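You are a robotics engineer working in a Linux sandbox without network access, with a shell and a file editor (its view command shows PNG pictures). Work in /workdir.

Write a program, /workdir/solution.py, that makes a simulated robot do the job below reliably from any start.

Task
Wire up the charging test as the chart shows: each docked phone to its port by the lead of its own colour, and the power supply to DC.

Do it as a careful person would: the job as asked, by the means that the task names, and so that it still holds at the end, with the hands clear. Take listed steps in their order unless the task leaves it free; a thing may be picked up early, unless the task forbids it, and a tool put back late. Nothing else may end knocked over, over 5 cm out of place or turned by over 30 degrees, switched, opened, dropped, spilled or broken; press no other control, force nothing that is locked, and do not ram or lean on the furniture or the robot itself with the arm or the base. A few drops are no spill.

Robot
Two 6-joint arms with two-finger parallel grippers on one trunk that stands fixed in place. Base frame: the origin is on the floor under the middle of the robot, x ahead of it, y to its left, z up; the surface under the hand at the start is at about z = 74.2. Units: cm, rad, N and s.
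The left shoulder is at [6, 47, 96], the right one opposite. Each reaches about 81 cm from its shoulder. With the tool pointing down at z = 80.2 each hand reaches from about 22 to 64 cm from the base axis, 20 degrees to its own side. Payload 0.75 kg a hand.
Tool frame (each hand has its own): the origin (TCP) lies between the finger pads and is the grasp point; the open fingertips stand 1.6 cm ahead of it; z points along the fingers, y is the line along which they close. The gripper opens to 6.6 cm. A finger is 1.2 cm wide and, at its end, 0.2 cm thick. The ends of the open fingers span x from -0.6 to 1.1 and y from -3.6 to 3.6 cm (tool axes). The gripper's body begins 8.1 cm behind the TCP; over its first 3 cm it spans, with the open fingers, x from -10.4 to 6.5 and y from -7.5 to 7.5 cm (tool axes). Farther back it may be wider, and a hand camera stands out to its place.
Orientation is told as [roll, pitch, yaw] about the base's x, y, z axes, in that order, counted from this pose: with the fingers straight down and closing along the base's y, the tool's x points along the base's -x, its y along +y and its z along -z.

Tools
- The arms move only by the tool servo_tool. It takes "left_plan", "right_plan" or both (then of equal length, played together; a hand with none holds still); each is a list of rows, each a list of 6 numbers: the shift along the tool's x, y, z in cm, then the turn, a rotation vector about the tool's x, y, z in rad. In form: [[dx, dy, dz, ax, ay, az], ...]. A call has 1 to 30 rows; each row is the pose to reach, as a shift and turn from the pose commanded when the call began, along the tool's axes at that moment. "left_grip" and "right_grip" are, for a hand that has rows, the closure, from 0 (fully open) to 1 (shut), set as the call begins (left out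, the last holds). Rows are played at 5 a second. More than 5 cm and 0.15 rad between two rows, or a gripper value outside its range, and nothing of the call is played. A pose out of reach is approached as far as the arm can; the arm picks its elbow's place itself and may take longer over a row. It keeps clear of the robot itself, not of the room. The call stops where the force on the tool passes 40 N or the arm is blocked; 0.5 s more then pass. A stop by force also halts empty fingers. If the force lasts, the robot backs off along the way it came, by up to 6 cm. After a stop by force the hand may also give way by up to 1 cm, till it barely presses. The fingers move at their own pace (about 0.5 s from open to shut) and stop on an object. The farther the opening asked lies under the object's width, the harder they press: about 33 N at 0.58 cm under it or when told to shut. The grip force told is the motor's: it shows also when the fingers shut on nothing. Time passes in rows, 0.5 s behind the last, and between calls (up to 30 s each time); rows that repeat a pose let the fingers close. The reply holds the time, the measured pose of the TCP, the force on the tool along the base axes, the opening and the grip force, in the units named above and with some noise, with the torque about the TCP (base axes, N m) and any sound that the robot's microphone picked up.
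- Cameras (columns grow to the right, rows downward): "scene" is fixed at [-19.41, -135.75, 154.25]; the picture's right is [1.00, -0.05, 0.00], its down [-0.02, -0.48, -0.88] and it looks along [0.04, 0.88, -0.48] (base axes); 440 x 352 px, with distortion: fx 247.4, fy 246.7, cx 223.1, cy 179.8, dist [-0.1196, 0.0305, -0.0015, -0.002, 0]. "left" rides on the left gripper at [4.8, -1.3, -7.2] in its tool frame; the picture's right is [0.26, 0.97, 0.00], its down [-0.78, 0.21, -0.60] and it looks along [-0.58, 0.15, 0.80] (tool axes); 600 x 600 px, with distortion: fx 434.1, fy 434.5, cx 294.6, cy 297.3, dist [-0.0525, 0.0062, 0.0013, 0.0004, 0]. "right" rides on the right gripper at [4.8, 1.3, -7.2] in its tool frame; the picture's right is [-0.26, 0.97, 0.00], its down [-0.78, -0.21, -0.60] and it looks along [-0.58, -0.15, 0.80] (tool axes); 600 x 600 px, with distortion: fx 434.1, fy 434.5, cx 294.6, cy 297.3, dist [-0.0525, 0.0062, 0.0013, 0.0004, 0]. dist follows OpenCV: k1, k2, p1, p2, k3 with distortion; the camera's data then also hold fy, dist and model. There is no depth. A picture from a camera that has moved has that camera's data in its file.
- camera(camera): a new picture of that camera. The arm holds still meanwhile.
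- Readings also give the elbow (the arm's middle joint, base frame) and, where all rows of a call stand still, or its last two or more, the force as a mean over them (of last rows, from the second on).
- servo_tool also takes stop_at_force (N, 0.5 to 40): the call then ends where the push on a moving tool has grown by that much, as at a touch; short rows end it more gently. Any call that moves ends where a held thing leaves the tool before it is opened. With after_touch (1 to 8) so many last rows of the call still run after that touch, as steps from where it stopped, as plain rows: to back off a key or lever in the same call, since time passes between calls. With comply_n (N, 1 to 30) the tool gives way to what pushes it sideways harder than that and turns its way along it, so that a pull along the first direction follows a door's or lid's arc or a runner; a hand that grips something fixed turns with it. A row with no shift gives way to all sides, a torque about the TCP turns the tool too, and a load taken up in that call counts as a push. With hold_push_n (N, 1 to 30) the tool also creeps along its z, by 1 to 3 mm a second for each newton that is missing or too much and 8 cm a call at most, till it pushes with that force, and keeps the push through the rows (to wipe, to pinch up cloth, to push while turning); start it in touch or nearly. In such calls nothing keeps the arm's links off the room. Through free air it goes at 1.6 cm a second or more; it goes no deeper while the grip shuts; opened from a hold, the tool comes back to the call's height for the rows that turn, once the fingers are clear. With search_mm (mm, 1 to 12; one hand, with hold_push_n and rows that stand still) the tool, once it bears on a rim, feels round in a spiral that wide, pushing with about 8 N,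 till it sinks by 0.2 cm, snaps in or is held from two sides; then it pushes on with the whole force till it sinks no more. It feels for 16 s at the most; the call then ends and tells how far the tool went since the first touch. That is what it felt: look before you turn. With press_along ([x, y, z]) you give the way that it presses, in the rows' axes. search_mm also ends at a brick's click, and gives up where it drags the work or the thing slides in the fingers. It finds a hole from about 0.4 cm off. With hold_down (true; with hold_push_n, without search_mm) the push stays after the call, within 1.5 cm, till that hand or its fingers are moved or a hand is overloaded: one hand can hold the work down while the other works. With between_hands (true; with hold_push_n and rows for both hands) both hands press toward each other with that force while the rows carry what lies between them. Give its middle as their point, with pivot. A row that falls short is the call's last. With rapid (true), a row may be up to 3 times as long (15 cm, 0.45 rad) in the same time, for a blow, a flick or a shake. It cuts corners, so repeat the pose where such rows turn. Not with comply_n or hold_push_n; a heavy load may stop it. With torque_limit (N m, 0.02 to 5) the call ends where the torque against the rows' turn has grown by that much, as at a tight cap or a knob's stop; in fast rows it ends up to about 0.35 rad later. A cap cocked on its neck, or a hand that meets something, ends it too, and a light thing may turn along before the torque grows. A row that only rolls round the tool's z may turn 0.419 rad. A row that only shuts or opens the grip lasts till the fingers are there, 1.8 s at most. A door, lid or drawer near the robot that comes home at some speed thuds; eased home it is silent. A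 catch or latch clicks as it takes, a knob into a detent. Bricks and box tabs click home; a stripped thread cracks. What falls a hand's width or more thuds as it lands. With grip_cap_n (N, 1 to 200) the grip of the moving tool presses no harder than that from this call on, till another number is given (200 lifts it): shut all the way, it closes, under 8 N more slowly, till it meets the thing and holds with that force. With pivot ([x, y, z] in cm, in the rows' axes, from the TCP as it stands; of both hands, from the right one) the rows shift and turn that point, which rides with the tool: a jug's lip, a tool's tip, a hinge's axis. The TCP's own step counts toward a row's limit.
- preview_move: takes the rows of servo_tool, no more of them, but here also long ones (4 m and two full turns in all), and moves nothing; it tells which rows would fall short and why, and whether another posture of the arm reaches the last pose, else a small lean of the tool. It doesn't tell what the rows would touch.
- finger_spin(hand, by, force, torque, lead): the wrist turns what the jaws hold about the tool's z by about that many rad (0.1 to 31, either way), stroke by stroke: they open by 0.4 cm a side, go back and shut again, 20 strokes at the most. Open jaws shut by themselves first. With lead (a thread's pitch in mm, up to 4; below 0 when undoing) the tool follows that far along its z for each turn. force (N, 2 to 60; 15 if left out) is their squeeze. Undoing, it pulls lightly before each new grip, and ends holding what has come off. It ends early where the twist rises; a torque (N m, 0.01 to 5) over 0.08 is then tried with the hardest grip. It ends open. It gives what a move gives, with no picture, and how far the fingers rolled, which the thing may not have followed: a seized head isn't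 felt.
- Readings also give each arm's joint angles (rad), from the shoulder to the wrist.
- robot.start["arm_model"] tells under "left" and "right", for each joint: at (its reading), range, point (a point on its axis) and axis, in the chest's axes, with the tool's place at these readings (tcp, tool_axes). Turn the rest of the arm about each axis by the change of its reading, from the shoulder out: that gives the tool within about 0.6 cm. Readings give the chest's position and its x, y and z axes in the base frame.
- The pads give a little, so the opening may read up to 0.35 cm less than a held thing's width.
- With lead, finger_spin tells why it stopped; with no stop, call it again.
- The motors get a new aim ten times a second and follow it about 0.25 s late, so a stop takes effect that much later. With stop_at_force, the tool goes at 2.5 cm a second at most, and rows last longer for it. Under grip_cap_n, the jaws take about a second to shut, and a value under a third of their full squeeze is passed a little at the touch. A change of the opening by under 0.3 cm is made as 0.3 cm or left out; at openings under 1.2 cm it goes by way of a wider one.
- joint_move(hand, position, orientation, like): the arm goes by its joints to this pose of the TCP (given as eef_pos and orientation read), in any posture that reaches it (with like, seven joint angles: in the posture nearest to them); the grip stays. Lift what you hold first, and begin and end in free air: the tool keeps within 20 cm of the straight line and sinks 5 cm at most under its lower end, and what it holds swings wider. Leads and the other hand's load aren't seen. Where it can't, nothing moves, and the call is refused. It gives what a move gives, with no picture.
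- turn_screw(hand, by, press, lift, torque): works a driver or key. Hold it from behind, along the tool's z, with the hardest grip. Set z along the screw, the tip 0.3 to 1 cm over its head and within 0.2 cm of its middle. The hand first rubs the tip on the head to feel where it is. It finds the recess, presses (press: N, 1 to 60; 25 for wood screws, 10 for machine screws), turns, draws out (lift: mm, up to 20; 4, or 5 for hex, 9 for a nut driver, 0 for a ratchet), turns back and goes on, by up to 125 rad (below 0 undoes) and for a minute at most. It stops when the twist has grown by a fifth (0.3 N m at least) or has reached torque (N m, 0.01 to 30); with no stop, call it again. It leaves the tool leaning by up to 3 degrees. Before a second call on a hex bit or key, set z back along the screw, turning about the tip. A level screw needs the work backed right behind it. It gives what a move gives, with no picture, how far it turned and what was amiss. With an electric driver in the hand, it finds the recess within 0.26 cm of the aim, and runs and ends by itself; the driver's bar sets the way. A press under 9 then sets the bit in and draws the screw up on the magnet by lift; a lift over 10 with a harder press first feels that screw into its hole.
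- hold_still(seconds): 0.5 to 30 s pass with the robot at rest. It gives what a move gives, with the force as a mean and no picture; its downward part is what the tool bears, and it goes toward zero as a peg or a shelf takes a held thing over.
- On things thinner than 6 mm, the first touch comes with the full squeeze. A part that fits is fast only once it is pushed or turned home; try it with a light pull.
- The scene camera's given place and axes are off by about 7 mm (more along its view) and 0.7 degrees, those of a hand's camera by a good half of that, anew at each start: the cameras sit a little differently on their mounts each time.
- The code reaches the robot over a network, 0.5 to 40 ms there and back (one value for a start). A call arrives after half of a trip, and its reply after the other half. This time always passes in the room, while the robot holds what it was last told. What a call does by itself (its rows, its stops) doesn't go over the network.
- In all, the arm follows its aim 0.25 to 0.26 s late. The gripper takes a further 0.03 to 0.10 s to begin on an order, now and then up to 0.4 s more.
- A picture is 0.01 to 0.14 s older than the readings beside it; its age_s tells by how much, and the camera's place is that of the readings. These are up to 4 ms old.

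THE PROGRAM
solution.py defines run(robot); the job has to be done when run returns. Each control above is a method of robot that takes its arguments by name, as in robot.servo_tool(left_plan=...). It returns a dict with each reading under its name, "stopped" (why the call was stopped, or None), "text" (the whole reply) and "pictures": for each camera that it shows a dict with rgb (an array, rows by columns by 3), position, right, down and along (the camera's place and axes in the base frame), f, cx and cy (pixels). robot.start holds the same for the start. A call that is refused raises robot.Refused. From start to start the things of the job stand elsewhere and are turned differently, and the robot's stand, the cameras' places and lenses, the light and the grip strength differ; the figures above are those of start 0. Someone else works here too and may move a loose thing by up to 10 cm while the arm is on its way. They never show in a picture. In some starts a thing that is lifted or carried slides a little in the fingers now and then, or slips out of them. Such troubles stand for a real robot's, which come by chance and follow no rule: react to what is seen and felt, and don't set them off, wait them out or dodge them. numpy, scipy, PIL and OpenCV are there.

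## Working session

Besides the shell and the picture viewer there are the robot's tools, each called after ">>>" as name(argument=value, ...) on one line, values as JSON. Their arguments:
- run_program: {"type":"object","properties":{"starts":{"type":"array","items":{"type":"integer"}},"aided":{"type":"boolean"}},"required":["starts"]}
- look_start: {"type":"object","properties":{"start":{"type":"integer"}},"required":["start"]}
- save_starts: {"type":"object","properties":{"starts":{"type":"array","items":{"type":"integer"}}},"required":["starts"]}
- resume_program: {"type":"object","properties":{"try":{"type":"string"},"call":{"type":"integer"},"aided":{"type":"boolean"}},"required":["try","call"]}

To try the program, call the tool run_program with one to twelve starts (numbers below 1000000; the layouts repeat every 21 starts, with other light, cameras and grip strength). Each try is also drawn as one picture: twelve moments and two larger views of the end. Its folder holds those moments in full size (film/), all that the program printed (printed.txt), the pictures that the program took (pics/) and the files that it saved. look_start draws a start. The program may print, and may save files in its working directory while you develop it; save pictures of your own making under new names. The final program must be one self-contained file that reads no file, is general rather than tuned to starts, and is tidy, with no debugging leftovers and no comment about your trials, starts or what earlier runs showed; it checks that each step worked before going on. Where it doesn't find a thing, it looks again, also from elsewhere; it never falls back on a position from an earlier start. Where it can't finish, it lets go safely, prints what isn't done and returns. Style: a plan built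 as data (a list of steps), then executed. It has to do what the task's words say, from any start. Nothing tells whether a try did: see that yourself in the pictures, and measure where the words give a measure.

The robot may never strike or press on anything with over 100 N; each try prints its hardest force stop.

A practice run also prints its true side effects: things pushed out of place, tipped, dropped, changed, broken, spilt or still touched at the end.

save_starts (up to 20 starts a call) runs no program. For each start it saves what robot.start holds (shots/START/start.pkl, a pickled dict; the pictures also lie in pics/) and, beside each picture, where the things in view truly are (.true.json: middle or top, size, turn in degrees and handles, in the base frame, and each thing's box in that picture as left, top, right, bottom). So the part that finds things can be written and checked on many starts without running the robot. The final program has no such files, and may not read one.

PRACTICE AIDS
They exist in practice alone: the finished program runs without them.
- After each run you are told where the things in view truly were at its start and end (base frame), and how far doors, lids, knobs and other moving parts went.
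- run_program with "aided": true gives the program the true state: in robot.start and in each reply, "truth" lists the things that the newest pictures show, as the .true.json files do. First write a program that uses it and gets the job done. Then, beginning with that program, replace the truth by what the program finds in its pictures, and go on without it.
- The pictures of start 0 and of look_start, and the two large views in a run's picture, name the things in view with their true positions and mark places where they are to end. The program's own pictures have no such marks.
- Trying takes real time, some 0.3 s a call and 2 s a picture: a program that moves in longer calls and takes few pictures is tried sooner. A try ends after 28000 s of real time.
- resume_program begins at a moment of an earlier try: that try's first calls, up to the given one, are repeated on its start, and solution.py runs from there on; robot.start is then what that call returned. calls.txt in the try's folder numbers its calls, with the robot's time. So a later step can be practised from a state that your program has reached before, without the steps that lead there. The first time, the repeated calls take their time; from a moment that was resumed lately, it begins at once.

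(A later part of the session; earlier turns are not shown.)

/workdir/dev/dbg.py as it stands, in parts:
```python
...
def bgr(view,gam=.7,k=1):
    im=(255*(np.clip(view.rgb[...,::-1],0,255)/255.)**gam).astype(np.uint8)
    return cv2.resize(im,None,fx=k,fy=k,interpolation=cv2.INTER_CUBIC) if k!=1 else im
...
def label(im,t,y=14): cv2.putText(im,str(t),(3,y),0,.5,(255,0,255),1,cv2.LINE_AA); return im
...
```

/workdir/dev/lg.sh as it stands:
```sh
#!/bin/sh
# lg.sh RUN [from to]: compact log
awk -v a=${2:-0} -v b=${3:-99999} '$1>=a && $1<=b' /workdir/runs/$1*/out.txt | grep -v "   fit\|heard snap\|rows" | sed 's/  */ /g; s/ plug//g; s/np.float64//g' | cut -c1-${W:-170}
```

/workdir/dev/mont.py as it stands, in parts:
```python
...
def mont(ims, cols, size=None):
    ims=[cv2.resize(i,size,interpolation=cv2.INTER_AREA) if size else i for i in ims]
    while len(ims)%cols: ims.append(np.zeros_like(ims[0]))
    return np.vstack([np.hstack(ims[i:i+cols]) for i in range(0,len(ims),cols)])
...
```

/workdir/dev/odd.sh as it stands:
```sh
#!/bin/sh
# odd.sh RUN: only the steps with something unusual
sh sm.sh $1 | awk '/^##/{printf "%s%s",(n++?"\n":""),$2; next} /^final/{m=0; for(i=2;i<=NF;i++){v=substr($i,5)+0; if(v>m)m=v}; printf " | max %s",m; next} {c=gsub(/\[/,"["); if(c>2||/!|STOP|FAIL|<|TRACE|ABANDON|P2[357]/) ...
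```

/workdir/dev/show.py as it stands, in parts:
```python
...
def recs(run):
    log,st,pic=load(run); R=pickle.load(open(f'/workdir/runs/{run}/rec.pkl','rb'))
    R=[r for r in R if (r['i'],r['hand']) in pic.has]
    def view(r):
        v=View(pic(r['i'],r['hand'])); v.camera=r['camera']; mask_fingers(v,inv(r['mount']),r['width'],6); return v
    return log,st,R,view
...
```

>>> run_program(starts=[86,88,89,90,92,94,97,102,104,112,120,121])

```text
start 86: the program ran to its end; ended at 685 s after 533 calls; force stops 0; side effects: none; picture: runs/049_start86/film.png
truly, at the start (base frame, cm): red lead middle [37.0, 9.4, 74.5]; red slim plug middle [48.8, 10.7, 74.6], turned -106.0 degrees; red wide plug middle [46.5, 2.0, 74.6], turned -106.0 degrees; green lead middle [26.2, 27.8, 74.1]; green slim plug middle [31.5, 38.5, 74.6], turned -49.0 degrees; green wide plug middle [37.5, 31.7, 74.6], turned -49.0 degrees; yellow lead middle [32.7, 17.5, 74.5]; yellow slim plug middle [40.5, 26.6, 74.6], turned -63.0 degrees; yellow wide plug middle [44.5, 18.6, 74.7], turned -61.0 degrees; blue lead middle [34.2, 1.3, 74.5]; blue slim plug middle [45.2, 5.9, 74.6], turned -89.0 degrees; blue wide plug middle [45.4, -3.0, 74.6], turned -90.0 degrees; black lead middle [39.2, -19.3, 74.4]; black round plug middle [50.6, -15.4, 74.7], turned -93.0 degrees; black round plug middle [50.1, -24.4, 74.7], turned -93.0 degrees; docked phone middle [59.8, 24.8, 77.6], turned -82.0 degrees
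truly, at the end (base frame, cm): red lead middle [44.3, 19.0, 77.1]; red wide plug middle [53.4, 12.7, 77.4], turned -78.0 degrees; green lead middle [47.3, 10.6, 77.2]; green slim plug middle [51.8, 23.6, 77.6], turned -79.0 degrees; green wide plug middle [54.5, 5.9, 77.4], turned -84.0 degrees; yellow lead middle [45.7, 4.0, 76.2]; yellow slim plug middle [56.0, -5.0, 77.6], turned 95.0 degrees; yellow wide plug middle [52.9, 16.3, 77.4], turned -83.0 degrees; blue lead middle [49.2, -2.2, 76.3]; blue wide plug middle [54.0, 9.3, 77.4], turned -80.0 degrees; black lead middle [47.9, -11.9, 76.1]; black round plug middle [54.9, 2.3, 77.4], turned -80.0 degrees; short parts rest middle [37.7, 56.9, 74.8], turned -82.0 degrees; docked phone middle [58.4, 33.7, 77.6], turned -81.0 degrees; freshly glued phone middle [59.1, -52.6, 76.1], turned -82.0 degrees; docked phone middle [59.8, 24.8, 77.6], turned -82.0 degrees
392 black round plug into port DC: it has slid too far in the fingers
413 black round plug into port DC: it has slid too far in the fingers
434 black round plug into port DC: it has slid too far in the fingers

start 88: the program ran to its end; ended at 592 s after 476 calls; force stops 0; side effects: none; picture: runs/049_start88/film.png
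truly, at the start (base frame, cm): red lead middle [31.8, 11.9, 74.5]; red slim plug middle [43.7, 10.2, 74.6], turned -121.0 degrees; red wide plug middle [39.1, 2.5, 74.6], turned -121.0 degrees; green lead middle [39.0, 36.6, 74.4]; green slim plug middle [50.4, 40.1, 74.6], turned -95.0 degrees; green wide plug middle [49.7, 31.1, 74.6], turned -95.0 degrees; yellow lead middle [32.2, 19.0, 74.5]; yellow slim plug middle [42.1, 25.9, 74.6], turned -79.0 degrees; yellow wide plug middle [43.9, 17.1, 74.7], turned -78.0 degrees; blue lead middle [30.4, -3.3, 74.4]; blue slim plug middle [42.2, -3.2, 74.6], turned -112.0 degrees; blue wide plug middle [39.0, -11.6, 74.6], turned -112.0 degrees; black lead middle [26.1, -19.9, 74.4]; black round plug middle [37.9, -17.8, 74.7], turned -102.0 degrees; black round plug middle [36.0, -26.6, 74.7], turned -102.0 degrees; docked phone middle [53.8, -11.7, 77.6], turned -104.0 degrees
truly, at the end (base frame, cm): red lead middle [43.4, 21.2, 76.4]; red wide plug middle [50.4, 7.7, 77.4], turned -105.0 degrees; green lead middle [42.8, 9.3, 76.7]; green slim plug middle [52.9, 18.3, 77.6], turned -101.0 degrees; green wide plug middle [48.7, 0.9, 77.4], turned -105.0 degrees; yellow lead middle [42.4, 3.9, 76.4]; yellow slim plug middle [45.9, -9.7, 77.6], turned 70.0 degrees; yellow wide plug middle [51.2, 11.1, 77.4], turned 76.0 degrees; blue lead middle [40.1, -5.8, 76.1]; blue wide plug middle [49.5, 4.2, 77.4], turned -101.0 degrees; black lead middle [36.0, -12.9, 75.8]; black round plug middle [47.8, -2.5, 77.4], turned -103.0 degrees; black round plug middle [41.4, -28.2, 77.4], turned -103.0 degrees; freshly glued phone middle [30.7, -54.9, 76.1], turned -104.0 degrees; lilac back glass middle [40.4, -57.3,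 75.7], turned -104.0 degrees; ribbed wooden rest middle [40.4, -57.3, 74.9], turned -104.0 degrees
266 yellow wide plug into port 1: the fingers did not close on it

start 89: the program ran to its end; ended at 591 s after 470 calls; force stops 0; side effects: none; picture: runs/049_start89/film.png
truly, at the start (base frame, cm): red lead middle [34.2, -0.1, 74.5]; red slim plug middle [44.4, 5.9, 74.6], turned -80.0 degrees; red wide plug middle [45.9, -2.9, 74.6], turned -81.0 degrees; green lead middle [45.2, 27.9, 74.4]; green slim plug middle [56.6, 24.3, 74.6], turned -129.0 degrees; green wide plug middle [50.9, 17.4, 74.6], turned -130.0 degrees; yellow lead middle [36.6, 6.4, 74.4]; yellow slim plug middle [47.9, 10.2, 74.6], turned -93.0 degrees; yellow wide plug middle [47.4, 1.2, 74.6], turned -94.0 degrees; blue lead middle [32.9, -22.1, 74.4]; blue slim plug middle [44.5, -19.6, 74.6], turned -100.0 degrees; blue wide plug middle [43.0, -28.4, 74.6], turned -100.0 degrees; black lead middle [26.0, -19.4, 74.4]; black round plug middle [37.1, -23.7, 74.7], turned -133.0 degrees; black round plug middle [31.0, -30.3, 74.7], turned -133.0 degrees; docked phone middle [61.2, 4.1, 77.6], turned -99.0 degrees
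truly, at the end (base frame, cm): red lead middle [42.9, 5.8, 75.6]; red slim plug middle [54.6, 14.3, 77.6], turned -97.0 degrees; green lead middle [41.6, -0.6, 75.9]; green slim plug middle [53.2, 5.5, 77.6], turned -100.0 degrees; yellow lead middle [41.1, -9.5, 76.4]; blue lead middle [41.8, -19.2, 76.1]; black lead middle [38.5, -27.2, 76.2]; black round plug middle [45.3, -41.9, 77.4], turned -99.0 degrees; speaker cover middle [44.9, 37.8, 75.6], turned -99.0 degrees; short parts rest middle [50.0, 41.4, 74.8], turned -99.0 degrees; phone battery middle [53.0, 38.3, 75.7], turned -99.0 degrees; docked phone middle [54.9, -33.4, 77.6], turned -100.0 degrees; freshly glued phone middle [36.7, -69.4, 76.1], turned -99.0 degrees; docked phone middle [56.5, -24.5, 77.6], turned -99.0 degrees; lilac back glass middle [46.6, -71.0, 75.7], turned -99.0 degrees; ribbed wooden rest middle [46.6, -71.0, 74.9], turned -99.0 degrees

start 90: the program ran to its end; ended at 614 s after 478 calls; force stops 0; side effects: none; picture: runs/049_start90/film.png
truly, at the start (base frame, cm): red lead middle [38.5, -18.8, 74.4]; red slim plug middle [50.0, -15.6, 74.6], turned -95.0 degrees; red wide plug middle [49.0, -24.5, 74.6], turned -97.0 degrees; green lead middle [29.5, 17.1, 73.8]; green slim plug middle [41.2, 15.7, 74.6], turned -119.0 degrees; green wide plug middle [37.0, 7.8, 74.6], turned -119.0 degrees; yellow lead middle [37.6, 0.3, 74.4]; yellow slim plug middle [48.1, 5.8, 74.6], turned -84.0 degrees; yellow wide plug middle [49.1, -3.2, 74.6], turned -84.0 degrees; blue lead middle [28.7, -14.1, 74.1]; blue slim plug middle [40.6, -12.5, 74.6], turned -105.0 degrees; blue wide plug middle [38.1, -21.4, 74.7], turned -105.0 degrees; black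 lead middle [29.9, -43.4, 74.4]; black round plug middle [39.2, -35.8, 74.7], turned -73.0 degrees; black round plug middle [41.9, -44.4, 74.7], turned -73.0 degrees; docked phone middle [59.8, -35.1, 77.6], turned -95.0 degrees
truly, at the end (base frame, cm): red lead middle [45.2, 1.9, 75.6]; red slim plug middle [56.1, 12.4, 77.6], turned -94.0 degrees; green lead middle [44.0, -4.3, 75.8]; green slim plug middle [55.3, 3.5, 77.6], turned -95.0 degrees; blue lead middle [46.5, -21.5, 76.0]; blue slim plug middle [51.8, -34.3, 77.6], turned -98.0 degrees; black lead middle [43.0, -30.4, 75.6]; black round plug middle [50.8, -44.4, 77.4], turned -95.0 degrees; short parts rest middle [49.4, 39.1, 74.8], turned -95.0 degrees; docked phone middle [59.8, -35.1, 77.6], turned -95.0 degrees; stripped phone frame middle [57.0, 61.0, 76.6], turned -95.0 degrees; docked phone middle [60.7, -26.2, 77.6], turned -95.0 degrees; freshly glued phone middle [44.3, -72.4, 76.1], turned -95.0 degrees

start 92: the program ran to its end; ended at 558 s after 449 calls; force stops 0; side effects: none; picture: runs/049_start92/film.png
truly, at the start (base frame, cm): red lead middle [32.9, -4.1, 74.4]; red slim plug middle [44.5, -1.3, 74.6], turned -98.0 degrees; red wide plug middle [43.3, -10.2, 74.6], turned -98.0 degrees; green lead middle [30.0, 24.1, 74.4]; green slim plug middle [41.6, 27.0, 74.6], turned -98.0 degrees; green wide plug middle [40.4, 18.1, 74.6], turned -98.0 degrees; yellow lead middle [26.7, 2.0, 74.4]; yellow slim plug middle [38.6, 1.7, 74.6], turned -114.0 degrees; yellow wide plug middle [35.1, -6.6, 74.6], turned -113.0 degrees; blue lead middle [30.7, -21.5, 74.4]; blue slim plug middle [40.8, -15.3, 74.6], turned -80.0 degrees; blue wide plug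 middle [42.4, -24.1, 74.6], turned -80.0 degrees; black lead middle [25.4, -27.2, 74.4]; black round plug middle [36.3, -22.1, 74.7], turned -87.0 degrees; black round plug middle [36.8, -31.1, 74.7], turned -87.0 degrees; docked phone middle [59.0, 6.8, 77.6], turned -93.0 degrees
truly, at the end (base frame, cm): red lead middle [40.7, 5.9, 75.6]; red slim plug middle [51.3, 16.1, 77.6], turned -91.0 degrees; green lead middle [40.1, -1.0, 75.7]; green slim plug middle [50.9, 7.1, 77.6], turned -93.0 degrees; yellow lead middle [42.2, -10.3, 77.1]; blue lead middle [43.0, -19.8, 76.2]; black lead middle [40.4, -27.2, 75.8]; black round plug middle [48.8, -40.8, 77.4], turned -92.0 degrees; short parts rest middle [43.5, 42.5, 74.8], turned -93.0 degrees; docked phone middle [57.3, -31.2, 77.6], turned -93.0 degrees; stripped phone frame middle [50.0, 64.7, 76.6], turned -93.0 degrees; freshly glued phone middle [43.5, -69.1, 76.1], turned -93.0 degrees; docked phone middle [57.7, -22.2, 77.6], turned -93.0 degrees; lilac back glass middle [53.5, -69.5, 75.7], turned -93.0 degrees; ribbed wooden rest middle [53.5, -69.5, 74.9], turned -93.0 degrees; docked phone middle [59.4, 15.8, 77.6], turned -92.0 degrees

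start 94: the program ran to its end; ended at 546 s after 441 calls; force stops 0; side effects: none; picture: runs/049_start94/film.png
truly, at the start (base frame, cm): red lead middle [36.2, 1.0, 74.8]; red slim plug middle [48.1, 2.1, 74.6], turned -107.0 degrees; red wide plug middle [45.5, -6.5, 74.6], turned -107.0 degrees; green lead middle [39.9, 22.5, 74.4]; green slim plug middle [50.5, 19.7, 74.6], turned -117.0 degrees; green wide plug middle [46.5, 11.7, 74.6], turned -117.0 degrees; yellow lead middle [30.8, 6.8, 74.4]; yellow slim plug middle [40.1, 14.2, 74.6], turned -74.0 degrees; yellow wide plug middle [42.7, 5.6, 74.6], turned -74.0 degrees; blue lead middle [27.1, -10.1, 74.3]; blue slim plug middle [38.9, -11.7, 74.6], turned -120.0 degrees; blue wide plug middle [34.4, -19.6, 74.6], turned -120.0 degrees; black lead middle [24.4, -26.0, 74.3]; black round plug middle [36.4, -26.9, 74.7], turned -116.0 degrees; black round plug middle [32.4, -35.0, 74.7], turned -116.0 degrees; docked phone middle [61.7, 8.6, 77.6], turned -98.0 degrees
truly, at the end (base frame, cm): red lead middle [43.3, 9.8, 76.0]; red slim plug middle [55.0, 18.7, 77.6], turned -97.0 degrees; red wide plug middle [52.1, -1.1, 77.4], turned -98.0 degrees; green lead middle [42.4, 4.1, 75.7]; green slim plug middle [53.7, 9.9, 77.6], turned -98.0 degrees; green wide plug middle [51.1, -7.9, 77.4], turned -101.0 degrees; yellow lead middle [41.5, -5.7, 75.9]; yellow wide plug middle [52.7, 2.4, 77.4], turned 82.0 degrees; blue lead middle [40.9, -14.7, 77.0]; blue wide plug middle [51.5, -4.6, 77.4], turned -96.0 degrees; black lead middle [39.7, -23.2, 75.8]; black round plug middle [46.7, -37.7, 77.4], turned -98.0 degrees; speaker cover middle [44.8, 42.1, 75.6], turned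 -98.0 degrees; short parts rest middle [49.9, 45.8, 74.8], turned -98.0 degrees; phone battery middle [53.0, 42.7, 75.7], turned -98.0 degrees; freshly glued phone middle [38.5, -65.2, 76.1], turned -98.0 degrees

start 97: the program ran to its end; ended at 523 s after 426 calls; force stops 0; side effects: none; picture: runs/049_start97/film.png
truly, at the start (base frame, cm): red lead middle [35.9, 4.4, 74.4]; red slim plug middle [47.4, 7.6, 74.6], turned -96.0 degrees; red wide plug middle [46.4, -1.4, 74.6], turned -96.0 degrees; green lead middle [29.1, 21.6, 74.0]; green slim plug middle [39.8, 26.8, 74.6], turned -86.0 degrees; green wide plug middle [40.4, 17.8, 74.6], turned -86.0 degrees; yellow lead middle [25.1, 5.7, 73.8]; yellow slim plug middle [36.8, 3.9, 74.6], turned -122.0 degrees; yellow wide plug middle [32.2, -3.9, 74.6], turned -121.0 degrees; blue lead middle [33.1, -12.8, 74.4]; blue slim plug middle [44.4, -16.3, 74.6], turned -129.0 degrees; blue wide plug middle [38.8, -23.3, 74.6], turned -129.0 degrees; black lead middle [27.3, -38.8, 74.4]; black round plug middle [36.5, -31.0, 74.7], turned -72.0 degrees; black round plug middle [39.3, -39.6, 74.7], turned -72.0 degrees; docked phone middle [55.6, -22.4, 77.6], turned -100.0 degrees
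truly, at the end (base frame, cm): red lead middle [42.6, 8.2, 75.6]; red slim plug middle [54.5, 16.4, 77.6], turned -100.0 degrees; red wide plug middle [51.0, -3.2, 77.4], turned -102.0 degrees; green lead middle [41.6, 2.4, 75.7]; green slim plug middle [52.9, 7.6, 77.6], turned -101.0 degrees; green wide plug middle [49.7, -10.1, 77.4], turned -102.0 degrees; yellow lead middle [41.9, -6.5, 76.7]; yellow wide plug middle [51.6, 0.1, 77.4], turned -99.0 degrees; blue lead middle [41.6, -17.0, 76.1]; blue wide plug middle [50.3, -6.8, 77.4], turned -98.0 degrees; black lead middle [37.9, -24.8, 75.8]; black round plug middle [44.3, -39.7, 77.4], turned -100.0 degrees; short parts rest middle [50.4, 43.6, 74.8], turned -100.0 degrees; phone battery middle [53.3, 40.4, 75.7], turned -100.0 degrees; freshly glued phone middle [35.2, -67.0, 76.1], turned -100.0 degrees; docked phone middle [54.0, -31.3, 77.6], turned -101.0 degrees

start 102: the program ran to its end; ended at 563 s after 447 calls; force stops 0; side effects: none; picture: runs/049_start102/film.png
truly, at the start (base frame, cm): red lead middle [36.1, 16.7, 74.4]; red slim plug middle [47.6, 20.9, 74.6], turned -92.0 degrees; red wide plug middle [46.7, 11.8, 74.6], turned -86.0 degrees; green lead middle [38.7, 31.0, 74.4]; green slim plug middle [47.9, 38.5, 74.6], turned -73.0 degrees; green wide plug middle [50.6, 29.9, 74.6], turned -73.0 degrees; yellow lead middle [33.3, 17.5, 74.5]; yellow slim plug middle [43.5, 24.2, 74.6], turned -79.0 degrees; yellow wide plug middle [44.7, 15.4, 74.6], turned -80.0 degrees; blue lead middle [31.2, -0.6, 74.3]; blue slim plug middle [41.9, 4.8, 74.6], turned -86.0 degrees; blue wide plug middle [42.6, -4.2, 74.6], turned -86.0 degrees; black lead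 middle [35.2, -24.3, 74.4]; black round plug middle [46.1, -19.3, 74.7], turned -88.0 degrees; docked phone middle [62.8, -6.6, 77.6], turned -87.0 degrees; docked phone middle [61.1, 22.4, 77.6], turned -87.0 degrees
truly, at the end (base frame, cm): red lead middle [43.0, 19.5, 75.5]; red wide plug middle [53.7, 10.9, 77.4], turned -87.0 degrees; green lead middle [43.2, 14.4, 75.9]; green slim plug middle [53.0, 22.0, 77.6], turned -87.0 degrees; green wide plug middle [54.1, 4.0, 77.4], turned -89.0 degrees; yellow lead middle [46.6, 4.6, 76.4]; yellow slim plug middle [54.8, -7.0, 77.6], turned -88.0 degrees; yellow wide plug middle [53.5, 14.4, 77.4], turned -86.0 degrees; blue lead middle [46.4, -5.8, 76.8]; blue wide plug middle [53.9, 7.4, 77.4], turned -85.0 degrees; black lead middle [46.1, -12.9, 75.7]; black round plug middle [54.4, 0.4, 77.4], turned -86.0 degrees; short parts rest middle [41.9, 56.3, 74.8], turned -87.0 degrees; freshly glued phone middle [53.6, -54.7, 76.1], turned -87.0 degrees; docked phone middle [60.5, 31.4, 77.6], turned -87.0 degrees; end stop middle [53.7, -65.2, 75.0], turned -87.0 degrees

start 104: the program ran to its end; ended at 643 s after 506 calls; force stops 0; side effects: none; picture: runs/049_start104/film.png
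truly, at the start (base frame, cm): red lead middle [33.3, 4.0, 74.4]; red slim plug middle [45.2, 3.6, 74.6], turned -114.0 degrees; red wide plug middle [41.6, -4.7, 74.6], turned -114.0 degrees; green lead middle [30.0, 16.9, 74.3]; green slim plug middle [39.3, 24.3, 74.6], turned -73.0 degrees; green wide plug middle [41.9, 15.7, 74.6], turned -75.0 degrees; yellow lead middle [35.9, 16.5, 74.4]; yellow slim plug middle [45.7, 23.2, 74.6], turned -78.0 degrees; yellow wide plug middle [47.6, 14.4, 74.6], turned -78.0 degrees; blue lead middle [33.4, -16.2, 74.4]; blue slim plug middle [43.9, -11.6, 74.6], turned -84.0 degrees; blue wide plug middle [44.9, -20.5, 74.6], turned -84.0 degrees; black lead middle [26.6, -27.8, 74.3]; black round plug middle [37.2, -22.2, 74.7], turned -84.0 degrees; black round plug middle [38.1, -31.2, 74.7], turned -84.0 degrees; docked phone middle [59.1, -14.9, 77.6], turned -94.0 degrees
truly, at the end (base frame, cm): red lead middle [43.1, 12.1, 75.7]; red slim plug middle [53.4, 23.6, 77.6], turned -94.0 degrees; red wide plug middle [52.2, 3.6, 77.4], turned -94.0 degrees; green lead middle [41.9, 6.3, 75.7]; green slim plug middle [53.0, 14.6, 77.6], turned -94.0 degrees; green wide plug middle [51.8, -3.4, 77.4], turned -95.0 degrees; yellow lead middle [42.2, -1.6, 76.2]; yellow wide plug middle [52.5, 7.1, 77.4], turned 87.0 degrees; blue lead middle [44.4, -12.0, 76.2]; blue wide plug middle [52.0, 0.1, 77.4], turned -92.0 degrees; black lead middle [41.7, -19.4, 75.8]; black round plug middle [49.8, -33.3, 77.4], turned -94.0 degrees; short parts rest middle [46.2, 50.1, 74.8], turned -94.0 degrees; freshly glued phone middle [43.9, -61.5, 76.1], turned -94.0 degrees; lilac back glass middle [53.9, -62.1, 75.7], turned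 -94.0 degrees; ribbed wooden rest middle [53.9, -62.1, 74.9], turned -94.0 degrees

start 112: the program ran to its end; ended at 685 s after 558 calls; force stops 1, the hardest at 40 N; side effects: none; picture: runs/049_start112/film.png
truly, at the start (base frame, cm): red lead middle [28.5, 8.8, 74.5]; red slim plug middle [37.0, 17.9, 74.6], turned -63.0 degrees; red wide plug middle [40.4, 8.4, 74.6], turned -70.0 degrees; green slim plug middle [34.7, 35.2, 74.6], turned -81.0 degrees; green wide plug middle [36.2, 26.4, 74.6], turned -81.0 degrees; yellow lead middle [30.8, 24.7, 74.4]; yellow slim plug middle [40.0, 32.3, 74.6], turned -73.0 degrees; yellow wide plug middle [42.8, 23.7, 74.6], turned -73.0 degrees; blue lead middle [33.3, 10.0, 74.5]; blue slim plug middle [44.8, 12.6, 74.6], turned -100.0 degrees; blue wide plug middle [43.4, 3.6, 74.6], turned -98.0 degrees; black lead middle [33.0, -5.1, 74.4]; black round plug middle [45.0, -4.5, 74.7], turned -109.0 degrees; black round plug middle [42.0, -13.0, 74.7], turned -109.0 degrees; docked phone middle [56.4, 33.6, 77.6], turned -90.0 degrees; docked phone middle [56.3, 24.6, 77.6], turned -90.0 degrees
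truly, at the end (base frame, cm): red lead middle [43.2, 18.5, 77.5]; red wide plug middle [48.2, 13.7, 77.4], turned -93.0 degrees; green lead middle [37.7, 16.6, 75.8]; green slim plug middle [48.3, 24.7, 77.6], turned -91.0 degrees; green wide plug middle [48.1, 6.7, 77.4], turned -95.0 degrees; yellow lead middle [38.7, 8.0, 76.5]; yellow slim plug middle [48.1, -4.3, 77.6], turned -91.0 degrees; yellow wide plug middle [48.3, 17.1, 77.4], turned 90.0 degrees; blue lead middle [38.6, -0.9, 75.9]; blue wide plug middle [48.2, 10.1, 77.4], turned 91.0 degrees; black lead middle [38.9, -9.9, 76.3]; black round plug middle [48.1, 3.1, 77.4], turned -90.0 degrees; freshly glued phone middle [43.7, -51.8, 76.1], turned -90.0 degrees; phone battery middle [42.9, 57.1, 75.7], turned -90.0 degrees; short parts rest middle [39.5, 59.7, 74.8], turned -90.0 degrees; end stop middle [43.2, -62.3, 75.0], turned -90.0 degrees

start 120: the program ran to its end; ended at 1106 s after 805 calls; force stops 0; side effects: none; picture: runs/049_start120/film.png
truly, at the start (base frame, cm): red lead middle [33.9, 7.2, 74.6]; red slim plug middle [45.7, 8.0, 74.6], turned -110.0 degrees; red wide plug middle [42.9, -0.6, 74.6], turned -109.0 degrees; green lead middle [29.0, 34.8, 74.4]; green slim plug middle [40.9, 34.9, 74.6], turned -111.0 degrees; green wide plug middle [37.6, 26.5, 74.6], turned -111.0 degrees; yellow lead middle [34.9, 15.5, 74.4]; yellow slim plug middle [43.9, 23.3, 74.6], turned -71.0 degrees; yellow wide plug middle [46.9, 14.8, 74.6], turned -71.0 degrees; blue lead middle [37.2, -16.0, 74.5]; blue slim plug middle [46.2, -8.7, 74.6], turned -67.0 degrees; blue wide plug middle [49.7, -17.0, 74.6], turned -67.0 degrees; black lead middle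 [30.5, -16.4, 74.1]; black round plug middle [42.5, -15.6, 74.7], turned -108.0 degrees; black round plug middle [39.6, -24.2, 74.7], turned -108.0 degrees; docked phone middle [57.9, 19.6, 77.6], turned -79.0 degrees
truly, at the end (base frame, cm): red lead middle [40.8, 13.7, 75.8]; red wide plug middle [52.0, 7.2, 77.4], turned -76.0 degrees; green lead middle [41.2, 7.1, 75.7]; green wide plug middle [53.3, 0.5, 77.4], turned -83.0 degrees; yellow lead middle [48.2, -0.9, 77.4]; yellow slim plug middle [55.3, -10.4, 77.6], turned -80.0 degrees; yellow wide plug middle [51.4, 10.6, 77.4], turned 103.0 degrees; blue lead middle [50.1, -9.2, 75.6]; blue slim plug middle [57.0, -19.2, 77.6], turned -83.0 degrees; blue wide plug middle [52.6, 3.7, 77.4], turned -76.0 degrees; black lead middle [51.0, -16.3, 76.2]; black round plug middle [54.0, -3.1, 77.4], turned -78.0 degrees; black round plug middle [58.8, -29.1, 77.3], turned -79.0 degrees; short parts rest middle [34.5, 50.7, 74.8], turned -79.0 degrees; docked phone middle [56.2, 28.4, 77.6], turned -79.0 degrees; freshly glued phone middle [60.3, -57.9, 76.1], turned -79.0 degrees
282 red wide plug into port 2: it is held fast
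299 red wide plug into port 2: it is held fast
317 red wide plug into port 2: it is held fast
487 yellow slim plug into the yellow phone: the fingers did not close on it
512 yellow slim plug into the yellow phone: it is held fast
526 yellow slim plug into the yellow phone: the fingers did not close on it
551 yellow slim plug into the yellow phone: it is held fast

start 121: the program ran to its end; ended at 1041 s after 781 calls; force stops 0; side effects: none; picture: runs/049_start121/film.png
truly, at the start (base frame, cm): red lead middle [34.6, -12.9, 74.4]; red slim plug middle [42.7, -4.3, 74.6], turned -66.0 degrees; red wide plug middle [46.6, -12.4, 74.6], turned -65.0 degrees; green lead middle [25.9, 25.1, 74.3]; green slim plug middle [37.7, 24.5, 74.6], turned -115.0 degrees; green wide plug middle [34.0, 16.3, 74.6], turned -115.0 degrees; yellow lead middle [32.6, 21.5, 74.8]; yellow slim plug middle [44.2, 24.4, 74.6], turned -99.0 degrees; yellow wide plug middle [42.9, 15.5, 74.6], turned -99.0 degrees; blue lead middle [35.7, -14.4, 74.5]; blue slim plug middle [45.8, -8.0, 74.6], turned -79.0 degrees; blue wide plug middle [47.4, -16.8, 74.6], turned -79.0 degrees; black lead middle [26.7, -22.2, 74.2]; black round plug middle [36.8, -15.3, 74.8], turned -75.0 degrees; black round plug middle [38.3, -24.2, 74.7], turned -78.0 degrees; docked phone middle [57.1, 16.5, 77.6], turned -87.0 degrees
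truly, at the end (base frame, cm): red lead middle [44.9, 16.2, 75.8]; red slim plug middle [48.6, 25.0, 77.6], turned -86.0 degrees; red wide plug middle [49.8, 5.1, 77.4], turned -86.0 degrees; green lead middle [43.6, 10.2, 77.4]; green slim plug middle [49.0, 16.0, 77.6], turned -86.0 degrees; green wide plug middle [50.0, -2.0, 77.4], turned -85.0 degrees; yellow lead middle [45.0, 0.7, 76.5]; yellow wide plug middle [49.6, 8.6, 77.4], turned 93.0 degrees; blue lead middle [45.1, -10.2, 77.1]; blue wide plug middle [50.0, 1.6, 77.4], turned -86.0 degrees; black lead middle [42.1, -19.1, 75.6]; black round plug middle [51.9, -31.9, 77.4], turned -87.0 degrees; short parts rest middle [38.1, 50.5, 74.8], turned -87.0 degrees; freshly glued phone middle [49.4, -60.5, 76.1], turned -87.0 degrees; docked phone middle [56.7, 25.5, 77.6], turned -87.0 degrees; stripped phone frame middle [42.3, 73.3, 76.6], turned -87.0 degrees
263 yellow slim plug into the yellow phone: the left arm was stopped on its way
395 red slim plug into the red phone: it does not lie in the fingers as it should
407 red slim plug into the red phone: it did not lie flat
536 yellow slim plug into the yellow phone: the fingers did not close on it
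554 yellow slim plug into the yellow phone: the fingers did not close on it
620 yellow wide plug into port 1: it did not lie flat
632 yellow wide plug into port 1: it did not lie flat
729 black round plug into the supply: the fingers did not close on it
```

```bash
cd /workdir/dev; sh odd.sh 049; grep -h ' tow ' ../runs/049*/out.txt | cut -c1-100
```

```text
049_start102
   204 yel.wide: [l30 -10,7,59] P23 | max 0.18
049_start104
   363 red.slim: [l30 -2,23,13] <pop@379> <U23> P15
   414 bla.roun: [r30 g -15,-24,8] P25+7
   454 bla.roun: [r30 -13,-31,-55] P23 | max 0.09
049_start112
   318 gre.slim: [l30 -15,23,79] STOP@356 P27 ?red.s0.96@362 ?red.s0.72@364
   373 red.slim: [l30 -2,23,15] <pop@387> <U19> P12 ?gre.s0.27@415 ?gre.s0.28@417 ?gre.s0.28@419 ?gre.s0.29@421
   426 gre.slim: [l30 -2,15,0] <pop@440> <U17> P15 | max 0.15
049_start120
   263 red.wide: [l10 cord-6 drag11 -8,-4,-41] !!282:it is held fast [l10 cord-4 drag9 -13,3,-29] !!299:it is held fast [l10 cord-3 drag8 -14,5,-24] <pop@315> !!317:it is held fast [l30 g -15,8,-20] P15
   351 gre.wide: [l3 g -12,25,-32]>-18,-4,-75 [r17 -18,-4,-78]>-14,-14,-75 [r30 -14,-14,-90] P17
   471 yel.slim: [r0 cord-2 -3,-9,-74] !!487:the fingers did not close on it [r32 cord-8 drag12 -3,-9,-65] STOP@510 !!512:it is held fast [l10 cord-3 drag8 -7,-5,-58] !!526:the fingers did not close on it [r32 cord-5 drag10 -7,-5,-61] !!551:it is held fast
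   551 yel.wide: <DRAW> [l30 -1,7,0] <pop@566> <U21> P15 | max 0.17
049_start121
   249 yel.slim: [l30 -9,20,46] STOP@261 !!263:the left arm was stopped on its way [l30 s0.9 -9,20,44]>-11,-9,-64 [r17 g -11,-7,-93] P15
   317 yel.wide: [l30 -11,13,84]>-9,19,68 [l22 -8,19,90] P23-4
   374 red.slim: [l30 -9,-5,-47] <pop@386> ABANDON <pop@391>>-10,-4,-47 !!395:it does not lie in the fingers as it should [l30 -7,-2,-53] !!407:it did not lie flat [l30 s0.2 -9,0,-44] P23
   495 yel.slim: [l36 g -4,9,-72]>-11,-15,-75 [r10 cord-2 drag3 -11,-11,-102] !!536:the fingers did not close on it [r0 cord-3 drag4 -12,-12,-103] !!554:the fingers did not close on it [r22 -12,-12,-107] P15
   591 yel.wide: [l10 -14,11,162]>-12,3,105 [l30 -12,3,-84] !!620:it did not lie flat [l30 s0.2 -12,5,-98] !!632:it did not lie flat [l30 -12,7,-116] P21 ?gre.w0.27@678 ?gre.w0.30@680 ?gre.w0.23@682
   715 bla.roun: [r30 s0.2 g -16,-35,-76] !!729:the fingers did not close on it [r30 -16,-35,-76] P19 ?gre.w0.27@774 ?gre.w0.25@776 ?gre.w0.24@778 | max 0.24
049_start86
   181 yel.slim: [l10 cord-4 drag9 -12,19,14]>-25,14,-3 [l30 -20,15,-0]>-18,-16,-61 [r30 -18,-16,-64] P12
   371 bla.roun: [r46 -8,-24,-11] ABANDON>-10,-23,-11 !!392:it has slid too far in the fingers [r41 s-0.2 -10,-24,-26] ABANDON>-12,-22,-26 !!413:it has slid too far in the fingers [r46 s0.2 -11,-23,-32] ABANDON>-13,-22,-32 !!434:it has slid too far in the fingers [r10 cord-2 -12,-22,-33]>-13,-18,-16 [r46 -10,-19,-22] P15 | max 0.19
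049_start88
   163 yel.slim: [l10 cord-2 drag7 -14,19,12]>-21,24,39 [l30 -19,26,38]>-10,-18,-59 [r30 -11,-17,-44] P12
   239 yel.wide: [l30 -11,13,26]>-9,6,-16 [l30 -9,8,8] !!266:the fingers did not close on it [l30 s0.2 -9,9,18] P19 | max 0.15
049_start89
   381 bla.roun: [r30 -10,-28,-45] P25+1 | max 0.18
049_start90 | max 0.15
049_start92
   361 bla.roun: [r30 -13,-28,-40] P23 | max 0.1
049_start94 | max 0.16
049_start97 | max 0.16
 292   tow 0.0/1 0.0/1 -0.1/0 0.9/3 1.7/5 1.6/6
 280   tow 0.0/2 0.0/3 -0.1/5 -0.2/6 -0.1/8 0.0/8 0.8/14
 297   tow -0.0/1 0.9/8 1.3/8 1.7/12 2.9/17
 315   tow 0.0/1 -0.0/2 -0.1/4 0.2/7 1.2/12 2.2/16
 510   tow 0.0/2 -0.0/2 -0.0/4 -0.1/4 1.2/4 1.6/5 1.5/5 1.3/5 1.7/4 1.8/4 2.5/6
 549   tow 0.0/-1 0.0/-1 0.0/-0 0.0/1 1.1/4 1.4/3 1.6/3 1.4/4 1.7/5 2.8/7
 591   tow -0.3/4 -0.2/4 -0.3/3 -0.4/3 -0.4/3 -0.4/3 -0.4/4 -0.4/3 -0.5/3 -0.6/2 -0.6/3 -0.6/3 -0.6/
 151   tow -0.2/1 -0.1/3 -0.0/3 -0.1/3 -0.0/3
 169   tow -0.1/3 -0.3/3 -0.2/3 -0.2/3
 210   tow 0.0/2 -0.1/3 -0.0/5 -0.1/4 -0.2/3 -0.2/4
 196   tow -0.0/2 0.1/2 0.1/2 0.0/2 0.1/2 0.2/1
 183   tow -0.2/2 -0.3/2 -0.2/4 -0.2/2 -0.1/4 -0.2/2
 398   tow 0.0/1 0.0/0 -0.0/1 0.2/2 0.2/2 0.1/1
 299   tow 0.0/1 -0.0/4 -0.2/3 -0.2/4 -0.3/6 -0.4/5 -0.4/5
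 178   tow 0.0/-2 0.1/-3 0.2/-3 0.4/3 0.4/1 0.4/3 0.4/4 0.4/3 0.4/4
 106   tow 0.0/1 0.0/2 0.2/2 -0.0/1 -0.0/1
```

```bash
cd /workdir/dev; W=170 sh lg.sh 049_start86 371 490 | grep -v seen | head -40; W=260 sh lg.sh 049_start112 318 366 | grep -v seen; W=200 sh lg.sh 049_start121 249 264 | grep -v seen
```

```text
 371 seat yellow slim [-0.11 0.13 0.02] 0.74
 371 seat blue slim [ 0.02 0.15 -0.02] 0.75
 371 == STEP black round into port DC
 373 pick right tilt 46 spot [0.6 0. ] gap 0.7 drag 0.0 [ -8.37 -23.81 0.49 -0.05 0.4 -11.22]
 381 gripped 1.09 [-0.12 -0.08 -0.1 -1.57 -0.01 0.01]
 387 ABANDON 1.09
 388 lower [-10.39 -23.41 1.83] [ -0. -46. -11.23] 1.09
 392 !! black round into port DC: it has slid too far in the fingers
 394 pick right tilt 41 spot [-0.2 -0. ] gap 0.7 drag 0.0 [ -9.77 -23.55 0.48 0.46 0.59 -26.22]
 402 gripped 1.09 [-0.09 -0.08 -0.02 -3.91 0.17 -0.13]
 408 ABANDON 1.09
 409 lower [-12.23 -22.34 1.87] [ -0. -41. -26.22] 1.09
 413 !! black round into port DC: it has slid too far in the fingers
 415 pick right tilt 46 spot [0.2 0. ] gap 0.7 drag 0.0 [-11.21 -22.81 0.48 0.42 0.52 -31.92]
 423 gripped 1.09 [-0.03 -0.1 -0.05 -1.69 -0.18 -0.07]
 429 ABANDON 1.09
 430 lower [-13.3 -21.52 1.83] [ 0. -46. -31.93] 1.09
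 434 !! black round into port DC: it has slid too far in the fingers
 438 pick right tilt 10 spot [-2.41 -0.05] gap 0.45 drag 0.0 [-12.46 -21.92 0.48 0.19 0.87 -32.59]
 444 gripped 0.14 [-0.01 -0.02 -0.03 0.2 1.05 0.15]
 444 lower [-12.56 -18.19 1.79] [ 0. -10. -16.01] 0.14
 450 pick right tilt 46 spot [0.6 0. ] gap 0.7 drag 0.0 [-10.07 -19.12 0.49 -0.05 0.57 -22.07]
 458 gripped 1.09 [-0.03 -0.05 0.01 -2.63 0.37 -0.11]
 472 approach True [-0.03 -0.03 -0.05] slack 1.4
 479 push True 4:0.04,-0.05,-0.01 8:0.07,-0.02,0.01 12:0.08,-0.01,0.01 15:0.44,0.02,0.25 15:0.69,0.06,0.19 15:0.93,0.04,0.22 15:0.89,-0.03,0.21
 483 seat black round [ 0.03 -0.05 0.03] 0.61
 483 == STEP black round into the supply
 485 pick right tilt 30 spot [0.6 0. ] gap 0.7 drag 0.0 [ -9.85 -32.02 0.54 -3.3 1.65 -47.2 ]
 318 seat yellow wide [-0.03 -0.03 0.03] 0.74
 318 == STEP green slim into the green phone
 320 pick left tilt 30 spot [0.6 0. ] gap 0.7 drag 0.0 [-14.94 23.28 0.4 0.23 -0.26 78.98]
 328 gripped 1.18 [-0.02 0.22 -0.11 2.1 -0.55 -0.17]
 343 approach True [ 0.02 -0.08 -0.03] slack 21.2
 356 STOP stopped in row 2 (left hand): the force on the tool passed its limit at 40 N (the readings are from 
 356 push True 4:0.13,-0.06,-0.01 8:0.23,0.00,0.05 12:0.39,0.05,0.08 15:0.47,0.07,-0.00 15:0.52,0.08,-0.01 17:0.53,0.09,-0.04 19:0.57,0.10,-0.05 21:0.57,0.11,-0.05 23:0.57,0.11,-0.04 25:0.65,0.10,0.01 25:0.65,0.09,0.01 27:0.78,0.11,0.05 27:0.74,0.03,0.03
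 360 seat green slim [-0.13 0.01 0.01] 0.74
 362 SEAT? red slim [-0.35 -0.66 0.61] 0.71
 364 SEAT? red slim [-0.29 -0.55 0.37] 0.74
 366 SEAT? red slim [-0.55 -1.6 2.29] 0.21
 366 seat green slim [-0.12 -0.07 0. ] 0.75
 366 SEAT? yellow wide [-0.5 0. -0. ] 0.0
 249 seat green wide [-0.05 0.02 0.01] 0.72
 249 == STEP yellow slim into the yellow phone
 253 pick left tilt 30 spot [0.6 0. ] gap 0.7 drag 0.0 [-9.49 20.08 0.49 1.83 0.45 45.6 ]
 261 STOP stopped in row 5 (left hand): the held thing left the tool; the commanded pose is now the measured o
 263 !! yellow slim into the yellow phone: the left arm was stopped on its way
```

```bash
cd /workdir/dev; for s in 112 120 121; do grep PLAN ../runs/049_start$s/out.txt | sed 's/ plug into[^,]*//g'; done;  for s in 91 99 100; do grep PLAN ../runs/046_start$s/out.txt | sed 's/ plug into[^,]*//g'; done; sh sm.sh 049_start121 | cut -c1-150 | head -11; sh sm.sh 046_start100 | cut -c1-150 | head -11
```

```text
  18 PLAN ['l:black round, 'l:black round, 'c:red slim, 'c:blue slim, 'c:red wide, 'c:blue wide, 'c:green wide, 'c:yellow slim, 'c:yellow wide, 'c:green slim, 'c:black round, 'c:black round
  18 PLAN ['l:black round, 'l:black round, 'c:blue wide, 'c:blue slim, 'c:yellow slim, 'c:red slim, 'c:yellow wide, 'c:red wide, 'c:green wide, 'c:green slim, 'c:black round, 'c:black round
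  18 PLAN ['l:black round, 'l:black round, 'c:blue slim, 'c:red wide, 'c:green slim, 'c:green wide, 'c:yellow slim, 'c:yellow wide, 'c:red slim, 'c:blue wide, 'c:black round, 'c:black round
  18 PLAN ['l:black round, 'l:black round, 'c:red slim, 'c:blue slim, 'c:red wide, 'c:blue wide, 'c:green wide, 'c:yellow slim, 'c:yellow wide, 'c:green slim, 'c:black round, 'c:black round
  18 PLAN ['l:black round, 'l:black round, 'c:blue wide, 'c:blue slim, 'c:yellow slim, 'c:red slim, 'c:yellow wide, 'c:red wide, 'c:green wide, 'c:green slim, 'c:black round, 'c:black round
  18 PLAN ['l:black round, 'l:black round, 'c:blue slim, 'c:red wide, 'c:green slim, 'c:green wide, 'c:yellow slim, 'c:yellow wide, 'c:red slim, 'c:blue wide, 'c:black round, 'c:black round
## 049_start121 780 calls
18 bla.roun: [r30 -15,-25,9]>-17,-35,-32
34 bla.roun: [r30 -15,-16,12]>-14,-28,-28
50 blu.slim: [r30 -6,-9,8] P15
85 red.wide: [r22 -5,-14,21]>-10,6,70 [l22 -10,6,70] P15
137 gre.slim: [l0 cord-8 drag6 -12,24,-28]>-22,33,-29 [l30 s-0.2 drag5 -18,28,-58] P15
195 gre.wide: [l0 cord-2 drag6 -16,16,-24]>-20,21,-17 [l36 -18,20,-10] P15-1
249 yel.slim: [l30 -9,20,46] STOP@261 !!263:the left arm was stopped on its way [l30 s0.9 -9,20,44]>-11,-9,-64 [r17 g -11,-7,-93] P15
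317 yel.wide: [l30 -11,13,84]>-9,19,68 [l22 -8,19,90] P23-4
374 red.slim: [l30 -9,-5,-47] <pop@386> ABANDON <pop@391>>-10,-4,-47 !!395:it does not lie in the fingers as it should [l30 -7,-2,-53] !!407:it did no
447 blu.wide: [r30 g -5,-19,24] P15 ?gre.w0.22@488
## 046_start100 521 calls
18 bla.roun: [r30 -15,-25,9]>-16,-35,-30
34 bla.roun: [r30 g -15,-16,12]>-14,-28,-28
50 blu.slim: [r30 -6,-9,8] P15
86 red.wide: [r22 -5,-14,21]>-9,6,68 [l22 -9,6,68] P15
138 gre.slim: [l0 cord-8 drag6 -12,24,-28]>-22,33,-29 [l0 cord-2 drag6 -17,28,-59] !!168:the fingers did not close on it [l30 s-0.2 g drag5 -17,29,-57
208 gre.wide: [l0 cord-2 drag6 -16,16,-24]>-20,21,-21 [l36 -18,20,-15] P15
262 yel.slim: [l30 -9,20,42]>-10,-10,-63 [r17 g -10,-8,-94] P15
316 yel.wide: [l30 -13,8,83] P15
354 red.slim: [l30 -9,-5,-49] P15
392 blu.wide: [r30 -5,-18,23] P15
```

```bash
cd /workdir/dev; awk '$1>=381 && $1<=387' ../runs/049_start86/out.txt | cut -c1-150; cat > st.py <<'E'
"""st.py cols size RUN a-b ... RUN a-b: pictures of several runs in one sheet"""
from show import *
cols,size=map(int,sys.argv[1:3]); ims=[]
for a in sys.argv[3:]:
    if '_' in a: log,st,R,view=recs(a); continue
    lo,hi=map(int,(a.split('-')*2)[:2])
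    for r in R:
        if lo<=r['i']<=hi: ims.append(label(cv2.resize(bgr(view(r)),(size,size),interpolation=cv2.INTER_AREA),f"{r['i']} {r['hand'][0]}"))
cv2.imwrite('/workdir/dev/z.png',mont(ims,cols)); print(len(ims))
E
python3 st.py 5 330 049_start112 282-286 296-298 318-320 329-331 360-362 049_start121 376-387 397
```

```text
 381   gripped 1.09 [-0.12 -0.08 -0.1  -1.57 -0.01  0.01]
 382    fit black round plug  0.7 moved [-0.01 -0.04  0.03 -0.73 -0.4  -0.46] 
 384    fit black round plug  0.55 moved [ 0.09 -0.03 -0.03 -0.51  0.36 -0.53] 
 384    fit black round plug wide 0.65 moved [-0.64  0.16  0.73 -0.09 -7.21  2.11] 
 387    fit black round plug  0.34 moved [-0.07  0.02  0.05 -0.32 -0.31  0.1 ] 
 387    fit black round plug wide 0.41 moved [ 0.56  0.26 -0.05 -3.45 -4.31  4.78] 
 387   ABANDON 1.09
14
```

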